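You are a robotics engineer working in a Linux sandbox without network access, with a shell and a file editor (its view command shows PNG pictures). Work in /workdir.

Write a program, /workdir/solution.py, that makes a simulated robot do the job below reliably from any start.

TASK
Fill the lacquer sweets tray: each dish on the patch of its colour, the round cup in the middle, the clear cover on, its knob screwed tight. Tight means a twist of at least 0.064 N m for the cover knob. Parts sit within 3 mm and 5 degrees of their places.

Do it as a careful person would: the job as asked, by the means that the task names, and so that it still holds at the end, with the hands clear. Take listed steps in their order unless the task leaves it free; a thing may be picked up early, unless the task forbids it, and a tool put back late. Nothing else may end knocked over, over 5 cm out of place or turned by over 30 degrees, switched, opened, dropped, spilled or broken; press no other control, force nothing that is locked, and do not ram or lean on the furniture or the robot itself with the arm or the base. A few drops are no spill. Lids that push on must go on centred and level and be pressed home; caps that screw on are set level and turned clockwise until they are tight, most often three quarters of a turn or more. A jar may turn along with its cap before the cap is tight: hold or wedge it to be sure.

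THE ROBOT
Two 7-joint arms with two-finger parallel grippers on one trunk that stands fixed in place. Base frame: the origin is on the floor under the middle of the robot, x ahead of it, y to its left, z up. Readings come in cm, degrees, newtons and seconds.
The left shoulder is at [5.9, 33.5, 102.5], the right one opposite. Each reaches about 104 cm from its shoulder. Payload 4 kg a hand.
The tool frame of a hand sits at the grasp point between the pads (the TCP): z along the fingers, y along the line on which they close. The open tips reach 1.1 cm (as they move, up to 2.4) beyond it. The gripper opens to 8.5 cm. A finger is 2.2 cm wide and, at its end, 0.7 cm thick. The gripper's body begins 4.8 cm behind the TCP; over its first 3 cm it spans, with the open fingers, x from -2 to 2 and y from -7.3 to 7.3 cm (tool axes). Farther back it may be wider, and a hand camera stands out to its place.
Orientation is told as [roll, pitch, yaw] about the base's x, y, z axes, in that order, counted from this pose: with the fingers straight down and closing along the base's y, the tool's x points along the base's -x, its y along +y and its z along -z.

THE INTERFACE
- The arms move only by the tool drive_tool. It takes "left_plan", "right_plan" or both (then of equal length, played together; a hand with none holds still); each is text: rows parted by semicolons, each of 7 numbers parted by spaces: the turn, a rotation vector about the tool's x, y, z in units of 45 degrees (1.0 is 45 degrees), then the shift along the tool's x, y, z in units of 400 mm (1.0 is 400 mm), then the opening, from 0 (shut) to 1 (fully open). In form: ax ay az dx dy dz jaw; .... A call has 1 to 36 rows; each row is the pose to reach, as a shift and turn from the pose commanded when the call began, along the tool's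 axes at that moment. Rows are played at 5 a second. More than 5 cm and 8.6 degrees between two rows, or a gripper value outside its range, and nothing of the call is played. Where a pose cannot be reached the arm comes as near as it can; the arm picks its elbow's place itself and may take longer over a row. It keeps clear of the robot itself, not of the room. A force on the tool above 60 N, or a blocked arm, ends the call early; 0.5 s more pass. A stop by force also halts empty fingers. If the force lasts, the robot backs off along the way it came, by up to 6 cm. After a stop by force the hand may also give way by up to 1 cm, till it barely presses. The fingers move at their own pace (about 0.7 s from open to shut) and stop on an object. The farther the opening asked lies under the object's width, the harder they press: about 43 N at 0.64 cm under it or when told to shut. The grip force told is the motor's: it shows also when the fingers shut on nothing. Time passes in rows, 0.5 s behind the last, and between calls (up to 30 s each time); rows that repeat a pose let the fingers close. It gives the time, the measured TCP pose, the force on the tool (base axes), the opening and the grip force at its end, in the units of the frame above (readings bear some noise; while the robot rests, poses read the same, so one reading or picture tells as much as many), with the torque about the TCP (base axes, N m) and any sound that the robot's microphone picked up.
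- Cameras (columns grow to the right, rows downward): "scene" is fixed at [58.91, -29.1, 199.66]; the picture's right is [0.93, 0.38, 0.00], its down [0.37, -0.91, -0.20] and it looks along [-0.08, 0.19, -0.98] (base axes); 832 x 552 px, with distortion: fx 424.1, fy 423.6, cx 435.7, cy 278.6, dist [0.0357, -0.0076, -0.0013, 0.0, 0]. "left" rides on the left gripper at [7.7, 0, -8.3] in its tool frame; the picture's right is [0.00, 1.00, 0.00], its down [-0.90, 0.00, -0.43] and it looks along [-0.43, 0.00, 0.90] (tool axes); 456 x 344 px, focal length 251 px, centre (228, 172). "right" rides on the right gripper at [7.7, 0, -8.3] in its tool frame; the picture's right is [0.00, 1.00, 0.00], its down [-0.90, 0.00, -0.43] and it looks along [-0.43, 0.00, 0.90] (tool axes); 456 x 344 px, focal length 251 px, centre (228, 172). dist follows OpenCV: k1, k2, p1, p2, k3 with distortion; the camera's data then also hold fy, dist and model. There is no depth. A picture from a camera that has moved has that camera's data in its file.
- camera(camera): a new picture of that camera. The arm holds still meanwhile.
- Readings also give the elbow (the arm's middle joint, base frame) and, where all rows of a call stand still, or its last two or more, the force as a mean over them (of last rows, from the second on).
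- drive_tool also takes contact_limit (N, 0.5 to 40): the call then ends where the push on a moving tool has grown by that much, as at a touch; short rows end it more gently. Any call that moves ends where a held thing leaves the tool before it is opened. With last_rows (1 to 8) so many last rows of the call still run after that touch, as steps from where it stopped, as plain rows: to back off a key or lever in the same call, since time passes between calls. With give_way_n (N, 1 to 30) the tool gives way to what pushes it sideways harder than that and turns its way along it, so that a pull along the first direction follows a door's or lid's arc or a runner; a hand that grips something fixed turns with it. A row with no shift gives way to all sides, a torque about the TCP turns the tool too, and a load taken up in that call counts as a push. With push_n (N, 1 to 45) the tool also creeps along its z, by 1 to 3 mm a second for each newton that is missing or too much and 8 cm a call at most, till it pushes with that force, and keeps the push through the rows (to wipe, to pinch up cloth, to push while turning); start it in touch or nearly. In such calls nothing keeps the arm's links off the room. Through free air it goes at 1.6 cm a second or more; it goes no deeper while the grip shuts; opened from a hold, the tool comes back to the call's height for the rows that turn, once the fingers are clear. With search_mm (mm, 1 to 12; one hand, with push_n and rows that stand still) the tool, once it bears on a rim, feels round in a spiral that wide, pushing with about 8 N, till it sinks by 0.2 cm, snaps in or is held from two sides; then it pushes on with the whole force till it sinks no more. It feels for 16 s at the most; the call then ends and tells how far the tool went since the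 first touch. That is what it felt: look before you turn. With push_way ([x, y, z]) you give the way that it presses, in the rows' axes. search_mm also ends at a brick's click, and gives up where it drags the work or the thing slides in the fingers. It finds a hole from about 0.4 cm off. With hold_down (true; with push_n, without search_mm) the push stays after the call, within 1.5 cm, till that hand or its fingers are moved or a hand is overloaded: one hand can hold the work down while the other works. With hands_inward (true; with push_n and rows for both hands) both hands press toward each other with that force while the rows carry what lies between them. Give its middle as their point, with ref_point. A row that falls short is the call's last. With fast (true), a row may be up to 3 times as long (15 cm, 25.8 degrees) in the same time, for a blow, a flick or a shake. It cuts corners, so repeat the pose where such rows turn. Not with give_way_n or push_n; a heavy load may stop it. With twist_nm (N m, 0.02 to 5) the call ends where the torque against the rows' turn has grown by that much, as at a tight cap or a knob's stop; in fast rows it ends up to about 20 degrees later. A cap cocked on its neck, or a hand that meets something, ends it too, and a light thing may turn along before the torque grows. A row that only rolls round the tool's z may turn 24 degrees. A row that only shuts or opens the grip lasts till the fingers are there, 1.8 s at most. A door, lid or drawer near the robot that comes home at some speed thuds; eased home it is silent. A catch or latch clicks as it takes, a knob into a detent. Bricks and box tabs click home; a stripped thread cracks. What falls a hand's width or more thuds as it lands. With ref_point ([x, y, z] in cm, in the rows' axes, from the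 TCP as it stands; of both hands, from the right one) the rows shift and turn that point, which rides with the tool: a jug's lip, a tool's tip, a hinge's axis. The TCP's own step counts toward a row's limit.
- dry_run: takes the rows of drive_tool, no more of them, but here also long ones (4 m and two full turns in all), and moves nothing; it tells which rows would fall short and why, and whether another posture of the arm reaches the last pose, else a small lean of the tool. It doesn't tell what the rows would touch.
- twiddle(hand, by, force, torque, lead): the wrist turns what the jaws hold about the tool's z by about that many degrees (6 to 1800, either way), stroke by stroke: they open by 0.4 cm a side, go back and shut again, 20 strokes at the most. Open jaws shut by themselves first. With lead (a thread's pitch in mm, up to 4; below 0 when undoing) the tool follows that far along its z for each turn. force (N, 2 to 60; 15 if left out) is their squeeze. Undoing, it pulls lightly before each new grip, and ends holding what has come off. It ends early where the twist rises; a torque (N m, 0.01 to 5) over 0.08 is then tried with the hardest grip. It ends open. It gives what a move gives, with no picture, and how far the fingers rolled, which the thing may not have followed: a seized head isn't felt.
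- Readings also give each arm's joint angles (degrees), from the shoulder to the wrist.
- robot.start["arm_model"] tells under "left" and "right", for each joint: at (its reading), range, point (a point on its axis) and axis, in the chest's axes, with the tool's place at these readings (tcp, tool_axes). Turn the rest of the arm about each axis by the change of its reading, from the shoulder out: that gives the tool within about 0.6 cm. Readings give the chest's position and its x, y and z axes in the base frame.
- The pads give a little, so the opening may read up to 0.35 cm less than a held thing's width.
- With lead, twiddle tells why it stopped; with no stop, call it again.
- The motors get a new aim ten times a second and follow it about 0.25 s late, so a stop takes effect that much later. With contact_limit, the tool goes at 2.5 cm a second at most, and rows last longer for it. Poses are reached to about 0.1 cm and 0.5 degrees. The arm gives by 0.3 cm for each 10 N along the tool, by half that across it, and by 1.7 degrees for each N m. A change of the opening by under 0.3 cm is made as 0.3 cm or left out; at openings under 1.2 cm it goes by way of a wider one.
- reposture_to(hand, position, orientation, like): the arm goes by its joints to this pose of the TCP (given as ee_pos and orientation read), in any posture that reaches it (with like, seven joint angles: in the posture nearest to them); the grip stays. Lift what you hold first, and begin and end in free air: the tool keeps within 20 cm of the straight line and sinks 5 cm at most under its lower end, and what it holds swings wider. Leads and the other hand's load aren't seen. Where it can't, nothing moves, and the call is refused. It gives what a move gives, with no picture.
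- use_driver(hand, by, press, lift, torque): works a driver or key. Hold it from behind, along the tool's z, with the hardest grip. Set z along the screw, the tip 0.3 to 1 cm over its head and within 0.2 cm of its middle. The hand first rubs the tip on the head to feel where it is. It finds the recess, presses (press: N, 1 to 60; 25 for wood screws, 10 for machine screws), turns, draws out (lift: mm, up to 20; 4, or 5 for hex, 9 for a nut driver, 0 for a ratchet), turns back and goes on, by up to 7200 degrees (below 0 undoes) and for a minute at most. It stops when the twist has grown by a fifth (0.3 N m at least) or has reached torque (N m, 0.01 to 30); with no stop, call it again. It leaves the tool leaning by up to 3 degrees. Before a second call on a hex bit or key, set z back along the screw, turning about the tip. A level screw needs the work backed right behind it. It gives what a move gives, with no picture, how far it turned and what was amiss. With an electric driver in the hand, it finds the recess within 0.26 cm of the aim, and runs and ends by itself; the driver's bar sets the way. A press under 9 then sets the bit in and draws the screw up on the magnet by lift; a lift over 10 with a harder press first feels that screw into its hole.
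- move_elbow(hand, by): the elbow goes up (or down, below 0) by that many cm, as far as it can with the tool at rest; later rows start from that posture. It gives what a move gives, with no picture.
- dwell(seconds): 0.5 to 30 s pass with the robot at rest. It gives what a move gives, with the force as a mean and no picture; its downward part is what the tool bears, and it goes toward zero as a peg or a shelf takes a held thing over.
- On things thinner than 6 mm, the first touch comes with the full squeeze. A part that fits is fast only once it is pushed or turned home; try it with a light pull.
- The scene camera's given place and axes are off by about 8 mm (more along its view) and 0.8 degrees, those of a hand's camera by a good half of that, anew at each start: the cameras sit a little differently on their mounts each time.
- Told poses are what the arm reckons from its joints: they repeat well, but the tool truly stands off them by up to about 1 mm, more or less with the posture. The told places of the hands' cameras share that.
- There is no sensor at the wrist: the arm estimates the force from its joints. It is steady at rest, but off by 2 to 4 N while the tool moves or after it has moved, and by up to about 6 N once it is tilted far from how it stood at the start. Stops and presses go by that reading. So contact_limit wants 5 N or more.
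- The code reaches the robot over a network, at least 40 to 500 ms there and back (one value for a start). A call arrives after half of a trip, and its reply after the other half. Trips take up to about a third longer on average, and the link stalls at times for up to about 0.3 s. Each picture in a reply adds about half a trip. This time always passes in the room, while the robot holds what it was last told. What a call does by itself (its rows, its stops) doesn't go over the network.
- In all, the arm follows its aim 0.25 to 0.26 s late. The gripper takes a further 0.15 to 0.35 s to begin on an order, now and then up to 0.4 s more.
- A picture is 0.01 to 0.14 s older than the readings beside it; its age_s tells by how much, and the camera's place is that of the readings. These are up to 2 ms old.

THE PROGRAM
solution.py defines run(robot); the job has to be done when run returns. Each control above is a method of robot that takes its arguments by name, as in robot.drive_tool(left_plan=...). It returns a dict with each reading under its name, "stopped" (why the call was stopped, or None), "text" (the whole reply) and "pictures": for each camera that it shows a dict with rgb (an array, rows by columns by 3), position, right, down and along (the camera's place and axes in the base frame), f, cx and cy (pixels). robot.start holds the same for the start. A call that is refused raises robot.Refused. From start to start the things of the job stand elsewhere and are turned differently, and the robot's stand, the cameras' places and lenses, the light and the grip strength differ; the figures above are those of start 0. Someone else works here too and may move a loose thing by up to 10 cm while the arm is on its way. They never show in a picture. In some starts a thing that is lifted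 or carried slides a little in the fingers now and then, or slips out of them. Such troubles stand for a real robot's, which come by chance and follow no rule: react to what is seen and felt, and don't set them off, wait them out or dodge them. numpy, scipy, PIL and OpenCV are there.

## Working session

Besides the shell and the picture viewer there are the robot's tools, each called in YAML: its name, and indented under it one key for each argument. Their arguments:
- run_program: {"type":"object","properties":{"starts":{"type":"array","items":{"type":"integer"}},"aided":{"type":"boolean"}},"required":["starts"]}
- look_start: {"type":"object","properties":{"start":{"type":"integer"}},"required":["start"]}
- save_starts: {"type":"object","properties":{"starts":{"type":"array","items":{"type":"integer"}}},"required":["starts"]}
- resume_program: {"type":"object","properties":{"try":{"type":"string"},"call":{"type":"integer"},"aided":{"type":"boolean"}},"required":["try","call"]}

Start 0 reads:
t: 0.0
left_ee_pos: [42.3, 18.02, 110.77]
left_orientation: [0.0, 0.0, 0.0]
left_ft_force: [0.0, 0.0, 0.0]
left_wrist_torque: [0.0, 0.0, 0.0]
left_width: 8.51
left_grasp_force: 0.1
left_joint angles: [-6.7, 14.1, -38.1, 82.0, 8.7, 86.8, 149.0]
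left_elbow: [15.69, 34.8, 143.4]
right_ee_pos: [41.61, -19.54, 112.79]
right_orientation: [0.0, 0.0, 0.0]
right_ft_force: [0.0, 0.0, 0.0]
right_wrist_torque: [0.0, 0.0, 0.0]
right_width: 8.51
right_grasp_force: 0.2
right_joint angles: [-18.2, 14.6, -51.5, 80.2, 11.4, 90.5, 147.7]
right_elbow: [15.38, -36.9, 143.31]
chest position: [0.01, -0.01, 102.48]
chest axes: [[1.0, -0.0002, 0.0], [0.0002, 1.0, 0.0], [0.0, 0.0, 1.0]]
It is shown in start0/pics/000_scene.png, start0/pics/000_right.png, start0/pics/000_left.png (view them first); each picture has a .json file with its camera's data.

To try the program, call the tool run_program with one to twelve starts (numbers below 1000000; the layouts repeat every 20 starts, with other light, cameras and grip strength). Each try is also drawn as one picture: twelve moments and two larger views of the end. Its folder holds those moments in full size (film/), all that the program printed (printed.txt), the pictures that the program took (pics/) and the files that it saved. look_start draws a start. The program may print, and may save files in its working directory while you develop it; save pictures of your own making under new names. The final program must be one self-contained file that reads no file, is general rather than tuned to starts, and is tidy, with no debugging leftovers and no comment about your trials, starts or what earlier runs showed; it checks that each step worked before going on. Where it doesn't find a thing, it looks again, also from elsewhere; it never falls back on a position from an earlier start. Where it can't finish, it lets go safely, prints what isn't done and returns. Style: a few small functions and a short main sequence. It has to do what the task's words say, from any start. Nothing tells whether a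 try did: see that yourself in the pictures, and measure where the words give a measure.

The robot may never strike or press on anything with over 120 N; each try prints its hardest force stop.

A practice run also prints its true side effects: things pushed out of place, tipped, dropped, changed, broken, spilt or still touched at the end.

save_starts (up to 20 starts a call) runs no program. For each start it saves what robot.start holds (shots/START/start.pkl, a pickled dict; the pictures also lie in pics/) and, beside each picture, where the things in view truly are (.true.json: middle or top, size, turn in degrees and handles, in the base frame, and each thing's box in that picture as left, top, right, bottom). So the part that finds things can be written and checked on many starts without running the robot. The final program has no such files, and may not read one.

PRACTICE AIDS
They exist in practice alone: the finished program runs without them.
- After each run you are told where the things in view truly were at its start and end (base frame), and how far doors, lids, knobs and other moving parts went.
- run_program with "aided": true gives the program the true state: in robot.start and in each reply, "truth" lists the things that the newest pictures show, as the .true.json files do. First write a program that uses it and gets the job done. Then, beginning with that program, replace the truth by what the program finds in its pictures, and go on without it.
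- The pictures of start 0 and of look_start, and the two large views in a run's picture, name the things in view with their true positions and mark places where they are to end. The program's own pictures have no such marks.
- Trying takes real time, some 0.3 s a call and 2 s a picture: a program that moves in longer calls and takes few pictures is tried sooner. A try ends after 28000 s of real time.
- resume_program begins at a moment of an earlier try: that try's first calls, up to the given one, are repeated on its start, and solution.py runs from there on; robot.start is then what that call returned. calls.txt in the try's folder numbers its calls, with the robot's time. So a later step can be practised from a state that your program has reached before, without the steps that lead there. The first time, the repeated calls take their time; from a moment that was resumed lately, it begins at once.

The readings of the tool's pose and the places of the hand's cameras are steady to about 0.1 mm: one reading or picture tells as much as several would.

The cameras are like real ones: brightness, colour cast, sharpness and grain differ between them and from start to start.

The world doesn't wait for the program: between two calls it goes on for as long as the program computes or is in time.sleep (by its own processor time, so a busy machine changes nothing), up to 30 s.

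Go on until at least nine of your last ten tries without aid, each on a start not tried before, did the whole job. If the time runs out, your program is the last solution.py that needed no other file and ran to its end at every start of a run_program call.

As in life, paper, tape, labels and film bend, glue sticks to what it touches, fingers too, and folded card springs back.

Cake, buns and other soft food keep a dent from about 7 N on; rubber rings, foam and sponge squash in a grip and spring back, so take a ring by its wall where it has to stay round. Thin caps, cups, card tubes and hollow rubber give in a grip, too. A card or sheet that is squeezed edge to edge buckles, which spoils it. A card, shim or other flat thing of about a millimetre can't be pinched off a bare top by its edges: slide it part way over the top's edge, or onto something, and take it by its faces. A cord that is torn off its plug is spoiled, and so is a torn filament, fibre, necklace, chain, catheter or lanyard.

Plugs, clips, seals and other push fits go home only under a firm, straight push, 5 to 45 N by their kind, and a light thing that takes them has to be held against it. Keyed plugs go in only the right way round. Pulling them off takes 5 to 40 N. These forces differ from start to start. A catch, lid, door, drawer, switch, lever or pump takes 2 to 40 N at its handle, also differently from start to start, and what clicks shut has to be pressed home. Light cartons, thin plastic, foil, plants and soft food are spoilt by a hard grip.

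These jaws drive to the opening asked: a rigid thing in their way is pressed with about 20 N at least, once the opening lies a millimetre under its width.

```bash
cd /workdir; ls -laR . | head -50; cat start0/pics/*.json; nproc; free -g; python3 -c "import cv2, scipy, numpy; print(cv2.__version__, scipy.__version__, numpy.__version__)"; pip list 2>/dev/null
```

```text
.:
total 16
drwxr-xr-x  4 agent agent 4096 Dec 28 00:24 .
drwxr-xr-x 22 root  root  4096 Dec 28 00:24 ..
drwxr-xr-x  2 agent agent 4096 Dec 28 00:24 pics
drwxr-xr-x  3 agent agent 4096 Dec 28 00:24 start0

./pics:
total 8
drwxr-xr-x 2 agent agent 4096 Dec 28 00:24 .
drwxr-xr-x 4 agent agent 4096 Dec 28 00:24 ..

./start0:
total 12
drwxr-xr-x 3 agent agent 4096 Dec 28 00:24 .
drwxr-xr-x 4 agent agent 4096 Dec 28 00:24 ..
drwxr-xr-x 2 agent agent 4096 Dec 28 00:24 pics

./start0/pics:
total 1252
drwxr-xr-x 2 agent agent   4096 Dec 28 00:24 .
drwxr-xr-x 3 agent agent   4096 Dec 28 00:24 ..
-rw-r--r-- 1 agent agent    193 Jan  1  1970 000_left.json
-rw-r--r-- 1 agent agent 242530 Jan  1  1970 000_left.png
-rw-r--r-- 1 agent agent    194 Jan  1  1970 000_right.json
-rw-r--r-- 1 agent agent 256037 Jan  1  1970 000_right.png
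-rw-r--r-- 1 agent agent    268 Jan  1  1970 000_scene.json
-rw-r--r-- 1 agent agent 753928 Jan  1  1970 000_scene.png
{"position": [34.56, 18.12, 119.08], "right": [0.0008, 1.0, 0.0005], "down": [0.9026, -0.0009, 0.4305], "along": [0.4305, 0.0002, -0.9026], "f": 251.1, "cx": 228.0, "cy": 172.0, "age_s": 0.051}{"position": [33.86, -19.59, 121.16], "right": [0.0007, 1.0, 0.0005], "down": [0.9023, -0.0008, 0.4311], "along": [0.4311, 0.0002, -0.9023], "f": 251.1, "cx": 228.0, "cy": 172.0, "age_s": 0.048}{"position": [58.91, -29.1, 199.66], "right": [0.9256, 0.3784, 0.0], "down": [0.3707, -0.9068, -0.201], "along": [-0.076, 0.186, -0.9796], "f": 424.1, "cx": 435.7, "cy": 278.6, "fy": 423.6, "dist": [0.0357, -0.0076, -0.0013, 0.0, 0], "model": "radial", "age_s": 0.049}2
               total        used        free      shared  buff/cache   available
Mem:               3           0           3           0           0           3
Swap:              0           0           0
4.12.0 1.16.1 2.3.5
```

View /workdir/start0/pics/000_scene.png

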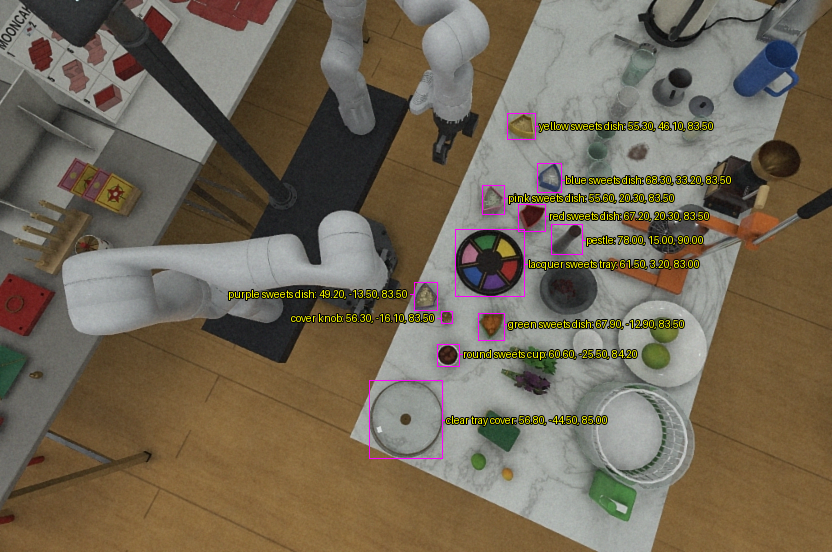

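View /workdir/start0/pics/000_right.png

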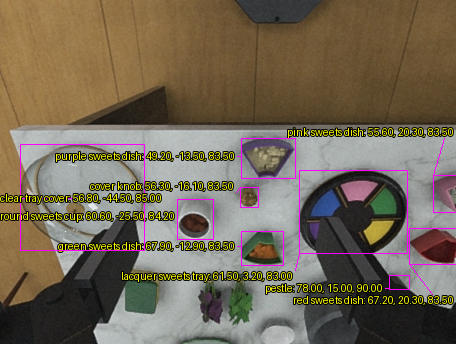

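View /workdir/start0/pics/000_left.png

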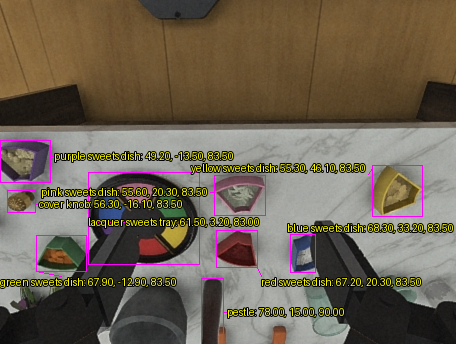

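save_starts:
  starts: [0,1,2,3,4,5,6,7,8,9,10,11,12,13,14,15,16,17,18,19]

```text
shots/0: start.pkl, pics/000_scene.true.json, pics/000_right.true.json, pics/000_left.true.json
shots/1: start.pkl, pics/000_scene.true.json, pics/000_right.true.json, pics/000_left.true.json
shots/2: start.pkl, pics/000_scene.true.json, pics/000_right.true.json, pics/000_left.true.json
shots/3: start.pkl, pics/000_scene.true.json, pics/000_right.true.json, pics/000_left.true.json
shots/4: start.pkl, pics/000_scene.true.json, pics/000_right.true.json, pics/000_left.true.json
shots/5: start.pkl, pics/000_scene.true.json, pics/000_right.true.json, pics/000_left.true.json
shots/6: start.pkl, pics/000_scene.true.json, pics/000_right.true.json, pics/000_left.true.json
shots/7: start.pkl, pics/000_scene.true.json, pics/000_right.true.json, pics/000_left.true.json
shots/8: start.pkl, pics/000_scene.true.json, pics/000_right.true.json, pics/000_left.true.json
shots/9: start.pkl, pics/000_scene.true.json, pics/000_right.true.json, pics/000_left.true.json
shots/10: start.pkl, pics/000_scene.true.json, pics/000_right.true.json, pics/000_left.true.json
shots/11: start.pkl, pics/000_scene.true.json, pics/000_right.true.json, pics/000_left.true.json
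shots/12: start.pkl, pics/000_scene.true.json, pics/000_right.true.json, pics/000_left.true.json
shots/13: start.pkl, pics/000_scene.true.json, pics/000_right.true.json, pics/000_left.true.json
shots/14: start.pkl, pics/000_scene.true.json, pics/000_right.true.json, pics/000_left.true.json
shots/15: start.pkl, pics/000_scene.true.json, pics/000_right.true.json, pics/000_left.true.json
shots/16: start.pkl, pics/000_scene.true.json, pics/000_right.true.json, pics/000_left.true.json
shots/17: start.pkl, pics/000_scene.true.json, pics/000_right.true.json, pics/000_left.true.json
shots/18: start.pkl, pics/000_scene.true.json, pics/000_right.true.json, pics/000_left.true.json
shots/19: start.pkl, pics/000_scene.true.json, pics/000_right.true.json, pics/000_left.true.json
```

```bash
cd /workdir; ls shots/0 shots/0/pics; cat shots/0/pics/000_scene.true.json; echo; python3 -c "
import pickle
d=pickle.load(open('shots/0/start.pkl','rb'))
for k,v in d.items():
    if k=='pictures':
        for c,p in v.items(): print(c,{a:(b if a!='rgb' else b.shape) for a,b in p.items()})
    else: print(k,repr(v))
"
```

```text
shots/0:
pics
start.pkl

shots/0/pics:
000_left.json
000_left.png
000_left.true.json
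000_right.json
000_right.png
000_right.true.json
000_scene.json
000_scene.png
000_scene.true.json
{"time_s": 0.0, "things": [{"name": "lacquer sweets tray", "centre": [61.5, 3.2, 83.0], "size": [19.4, 19.4, 2.0], "yaw": -88.0, "tilt": 0, "foot_top_z": [82.0, 84.0], "box": [455, 229, 524, 296]}, {"name": "red sweets dish", "centre": [67.2, 20.3, 83.5], "size": [8.1, 5.8, 3.0], "yaw": -109.0, "tilt": 0, "foot_top_z": [82.0, 85.0], "box": [518, 204, 545, 231]}, {"name": "yellow sweets dish", "centre": [55.3, 46.1, 83.5], "size": [8.1, 5.8, 3.0], "yaw": 177.0, "tilt": 0, "foot_top_z": [82.0, 85.0], "box": [507, 113, 535, 139]}, {"name": "green sweets dish", "centre": [67.9, -12.9, 83.5], "size": [8.1, 5.8, 3.0], "yaw": -97.0, "tilt": 0, "foot_top_z": [82.0, 85.0], "box": [478, 313, 504, 340]}, {"name": "pink sweets dish", "centre": [55.6, 20.3, 83.5], "size": [8.1, 5.8, 3.0], "yaw": 97.0, "tilt": 0, "foot_top_z": [82.0, 85.0], "box": [482, 185, 504, 214]}, {"name": "blue sweets dish", "centre": [68.3, 33.2, 83.5], "size": [8.1, 5.8, 3.0], "yaw": -60.0, "tilt": 0, "foot_top_z": [82.0, 85.0], "box": [537, 163, 561, 192]}, {"name": "purple sweets dish", "centre": [49.2, -13.5, 83.5], "size": [8.1, 5.8, 3.0], "yaw": 92.0, "tilt": 0, "foot_top_z": [82.0, 85.0], "box": [414, 282, 437, 310]}, {"name": "round sweets cup", "centre": [60.6, -25.5, 84.2], "size": [5.8, 5.8, 4.4], "yaw": 24.0, "tilt": 0, "foot_top_z": [82.0, 86.4], "box": [437, 344, 459, 366]}, {"name": "clear tray cover", "centre": [56.8, -44.5, 85.0], "size": [18.9, 18.9, 6.0], "yaw": -140.0, "tilt": 0, "foot_top_z": [82.0, 88.0], "box": [369, 380, 442, 458]}, {"name": "cover knob", "centre": [56.3, -16.1, 83.5], "size": [3.0, 3.0, 3.1], "yaw": -126.0, "tilt": 0, "foot_top_z": [82.0, 85.1], "box": [441, 311, 452, 323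]}, {"name": "pestle", "centre": [78.0, 15.0, 90.0], "size": [4.2, 4.2, 16.0], "yaw": -90.0, "tilt": 0, "foot_top_z": [82.0, 98.0], "box": [551, 224, 582, 254]}]}
stopped None
text 't: 0.0\nleft_ee_pos: [42.3, 18.02, 110.77]\nleft_orientation: [0.0, 0.0, 0.0]\nleft_ft_force: [0.0, 0.0, 0.0]\nleft_wrist_torque: [0.0, 0.0, 0.0]\nleft_width: 8.51\nleft_grasp_force: 0.1\nleft_joint angles: [-6.7, 14.1, -38.1, 82.0, 8.7, 86.8, 149.0]\nleft_elbow: [15.69, 34.8, 143.4]\nright_ee_pos: [41.61, -19.54, 112.79]\nright_orientation: [0.0, 0.0, 0.0]\nright_ft_force: [0.0, 0.0, 0.0]\nright_wrist_torque: [0.0, 0.0, 0.0]\nright_width: 8.51\nright_grasp_force: 0.2\nright_joint angles: [-18.2, 14.6, -51.5, 80.2, 11.4, 90.5, 147.7]\nright_elbow: [15.38, -36.9, 143.31]\nchest position: [0.01, -0.01, 102.48]\nchest axes: [[1.0, -0.0002, 0.0], [0.0002, 1.0, 0.0], [0.0, 0.0, 1.0]]'
t 0.0
left_ee_pos [42.3, 18.02, 110.77]
left_orientation [0.0, 0.0, 0.0]
left_ft_force [0.0, 0.0, 0.0]
left_wrist_torque [0.0, 0.0, 0.0]
left_width 8.51
left_grasp_force 0.1
left_joint angles [-6.7, 14.1, -38.1, 82.0, 8.7, 86.8, 149.0]
left_elbow [15.69, 34.8, 143.4]
right_ee_pos [41.61, -19.54, 112.79]
right_orientation [0.0, 0.0, 0.0]
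right_ft_force [0.0, 0.0, 0.0]
right_wrist_torque [0.0, 0.0, 0.0]
right_width 8.51
right_grasp_force 0.2
right_joint angles [-18.2, 14.6, -51.5, 80.2, 11.4, 90.5, 147.7]
right_elbow [15.38, -36.9, 143.31]
chest position [0.01, -0.01, 102.48]
chest axes [[1.0, -0.0002, 0.0], [0.0002, 1.0, 0.0], [0.0, 0.0, 1.0]]
scene {'position': array([ 58.91, -29.1 , 199.66]), 'right': array([0.9256, 0.3784, 0.    ]), 'down': array([ 0.3707, -0.9068, -0.201 ]), 'along': array([-0.076 ,  0.186 , -0.9796]), 'f': 424.1, 'cx': 435.7, 'cy': 278.6, 'fy': 423.6, 'dist': array([ 0.0357, -0.0076, -0.0013,  0.    ,  0.    ]), 'model': 'radial', 'age_s': 0.049, 'rgb': (552, 832, 3)}
right {'position': array([ 33.86, -19.59, 121.16]), 'right': array([7.e-04, 1.e+00, 5.e-04]), 'down': array([ 9.023e-01, -8.000e-04,  4.311e-01]), 'along': array([ 4.311e-01,  2.000e-04, -9.023e-01]), 'f': 251.1, 'cx': 228.0, 'cy': 172.0, 'age_s': 0.048, 'rgb': (344, 456, 3)}
left {'position': array([ 34.56,  18.12, 119.08]), 'right': array([8.e-04, 1.e+00, 5.e-04]), 'down': array([ 9.026e-01, -9.000e-04,  4.305e-01]), 'along': array([ 4.305e-01,  2.000e-04, -9.026e-01]), 'f': 251.1, 'cx': 228.0, 'cy': 172.0, 'age_s': 0.051, 'rgb': (344, 456, 3)}
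arm_model {'left': {'at': [-6.7, 14.12, -38.13, 82.04, 8.66, 86.79, 148.96], 'range': [[-175.0, 175.0], [-126.0, 126.0], [-175.0, 175.0], [2.0, 145.0], [-175.0, 175.0], [-117.0, 117.0], [-175.0, 175.0]], 'point': [[6.0, 33.0, -12.84], [5.94, 33.53, 0.0], [10.96, 34.77, 20.4], [15.74, 34.82, 40.9], [33.24, 23.54, 39.83], [42.29, 18.07, 39.24], [42.28, 18.05, 22.5]], 'axis': [[0.0, 0.0, -1.0], [-0.1167, 0.9932, 0.0], [0.2423, 0.0285, 0.9698], [0.5029, 0.8511, -0.1506], [0.8552, -0.5153, -0.0558], [0.5161, 0.8566, -0.0002], [0.0, -0.0003, -1.0]], 'slides': [False, False, False, False, False, False, False], 'tcp': [42.28, 18.04, 8.29], 'tool_axes': [[-1.0, 0.0005, 0.0], [0.0005, 1.0, -0.0003], [0.0, -0.0003, -1.0]]}, 'right': {'at': [-18.2, 14.64, -51.55, 80.22, 11.44, 90.53, 147.68], 'range': [[-175.0, 175.0], [-126.0, 126.0], [-175.0, 175.0], [2.0, 145.0], [-175.0, 175.0], [-117.0, 117.0], [-175.0, 175.0]], 'point': [[6.0, -33.0, -12.84], [5.83, -33.51, 0.0], [10.69, -35.78, 20.35], [15.4, -36.91, 40.84], [32.68, -25.24, 41.16], [41.62, -19.57, 41.26], [41.62, -19.55, 24.52]], 'axis': [[0.0, 0.0, 1.0], [0.3124, 0.95, 0.0], [-0.2401, 0.079, -0.9675], [-0.5255, 0.8274, 0.198], [-0.8451, -0.5345, -0.0095], [-0.5345, 0.8452, -0.0004], [-0.0004, 0.0002, 1.0]], 'slides': [False, False, False, False, False, False, False], 'tcp': [41.63, -19.56, 10.31], 'tool_axes': [[-1.0, 0.0002, -0.0004], [0.0002, 1.0, -0.0002], [0.0004, -0.0002, -1.0]]}}
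```

look_start:
  start: 1

```text
t: 0.0
left_ee_pos: [40.82, 21.16, 110.02]
left_orientation: [0.0, 0.0, 0.1]
left_ft_force: [0.0, 0.0, 0.0]
left_wrist_torque: [0.0, 0.0, 0.0]
left_width: 8.52
left_grasp_force: 0.0
left_joint angles: [1.7, 8.5, -20.0, 87.8, 2.9, 84.2, 158.1]
left_elbow: [12.01, 33.4, 144.09]
right_ee_pos: [43.72, -14.27, 107.58]
right_orientation: [0.0, 0.0, 0.0]
right_ft_force: [0.0, 0.0, 0.0]
right_wrist_torque: [0.0, 0.0, 0.0]
right_width: 8.52
right_grasp_force: 0.1
right_joint angles: [-1.9, 19.5, -40.3, 82.1, 12.5, 82.9, 141.7]
right_elbow: [19.61, -34.12, 142.31]
chest position: [0.0, -0.0, 102.48]
chest axes: [[1.0, 0.0, 0.0], [0.0, 1.0, 0.0], [0.0, 0.0, 1.0]]
pictures: runs/002_start1/pics/000_scene.png, runs/002_start1/pics/000_right.png, runs/002_start1/pics/000_left.png
```

```bash
cd /workdir; python3 -c "
import json,pickle
for s in range(20):
    d=json.load(open(f'shots/{s}/pics/000_scene.true.json'))
    st=pickle.load(open(f'shots/{s}/start.pkl','rb'))
    print('---',s, st['left_ee_pos'], st['right_ee_pos'], st['pictures']['scene']['position'], st['pictures']['scene']['f'], st['pictures']['scene']['rgb'].shape,st['pictures']['left']['f'], st['pictures']['left']['rgb'].shape, st['chest position'])
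    for t in d['things']:
        print('  ',t['name'],t['centre'],t['size'],t['yaw'],t['tilt'],t['foot_top_z'], {k:v for k,v in t.items() if k not in ('name','centre','size','yaw','tilt','foot_top_z','box')})
"
```

```text
--- 0 [42.3, 18.02, 110.77] [41.61, -19.54, 112.79] [ 58.91 -29.1  199.66] 424.1 (552, 832, 3) 251.1 (344, 456, 3) [0.01, -0.01, 102.48]
   lacquer sweets tray [61.5, 3.2, 83.0] [19.4, 19.4, 2.0] -88.0 0 [82.0, 84.0] {}
   red sweets dish [67.2, 20.3, 83.5] [8.1, 5.8, 3.0] -109.0 0 [82.0, 85.0] {}
   yellow sweets dish [55.3, 46.1, 83.5] [8.1, 5.8, 3.0] 177.0 0 [82.0, 85.0] {}
   green sweets dish [67.9, -12.9, 83.5] [8.1, 5.8, 3.0] -97.0 0 [82.0, 85.0] {}
   pink sweets dish [55.6, 20.3, 83.5] [8.1, 5.8, 3.0] 97.0 0 [82.0, 85.0] {}
   blue sweets dish [68.3, 33.2, 83.5] [8.1, 5.8, 3.0] -60.0 0 [82.0, 85.0] {}
   purple sweets dish [49.2, -13.5, 83.5] [8.1, 5.8, 3.0] 92.0 0 [82.0, 85.0] {}
   round sweets cup [60.6, -25.5, 84.2] [5.8, 5.8, 4.4] 24.0 0 [82.0, 86.4] {}
   clear tray cover [56.8, -44.5, 85.0] [18.9, 18.9, 6.0] -140.0 0 [82.0, 88.0] {}
   cover knob [56.3, -16.1, 83.5] [3.0, 3.0, 3.1] -126.0 0 [82.0, 85.1] {}
   pestle [78.0, 15.0, 90.0] [4.2, 4.2, 16.0] -90.0 0 [82.0, 98.0] {}
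--- 1 [40.82, 21.16, 110.02] [43.72, -14.27, 107.58] [ 10.7  -14.17 225.93] 757.7 (552, 832, 3) 251.1 (344, 456, 3) [0.0, -0.0, 102.48]
   lacquer sweets tray [46.0, 6.8, 83.0] [19.4, 19.4, 2.0] -88.0 0 [82.0, 84.0] {}
   red sweets dish [48.4, 25.6, 83.5] [8.1, 5.8, 3.0] -85.0 0 [82.0, 85.0] {}
   yellow sweets dish [40.8, 39.7, 83.5] [8.1, 5.8, 3.0] 34.0 0 [82.0, 85.0] {}
   green sweets dish [50.5, -9.5, 83.5] [8.1, 5.8, 3.0] -73.0 0 [82.0, 85.0] {}
   pink sweets dish [37.8, 24.5, 83.5] [8.1, 5.8, 3.0] 91.0 0 [82.0, 85.0] {}
   blue sweets dish [60.7, 32.0, 83.5] [8.1, 5.8, 3.0] 0.0 0 [82.0, 85.0] {}
   purple sweets dish [39.4, -12.5, 83.5] [8.1, 5.8, 3.0] -105.0 0 [82.0, 85.0] {}
   round sweets cup [51.6, -20.2, 84.2] [5.8, 5.8, 4.4] 159.0 0 [82.0, 86.4] {}
   clear tray cover [44.3, -36.8, 85.0] [18.9, 18.9, 6.0] 10.0 0 [82.0, 88.0] {}
   cover knob [37.8, -20.8, 83.5] [3.0, 3.0, 3.1] -152.0 0 [82.0, 85.1] {}
   pestle [63.0, 20.0, 90.0] [4.2, 4.2, 16.0] -90.0 0 [82.0, 98.0] {}
   mint bunch [67.3, -12.0, 83.6] [5.0, 13.5, 3.2] -90.0 0 [82.0, 85.2] {}
   perilla bunch [67.3, -18.5, 83.6] [5.0, 13.5, 3.2] -90.0 0 [82.0, 85.2] {}Traceback (most recent call last):
  File "<string>", line 8, in <module>
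    print('  ',t['name'],t['centre'],t['size'],t['yaw'],t['tilt'],t['foot_top_z'], {k:v for k,v in t.items() if k not in ('name','centre','size','yaw','tilt','foot_top_z','box')})
                                     ~^^^^^^^^
KeyError: 'size'
```

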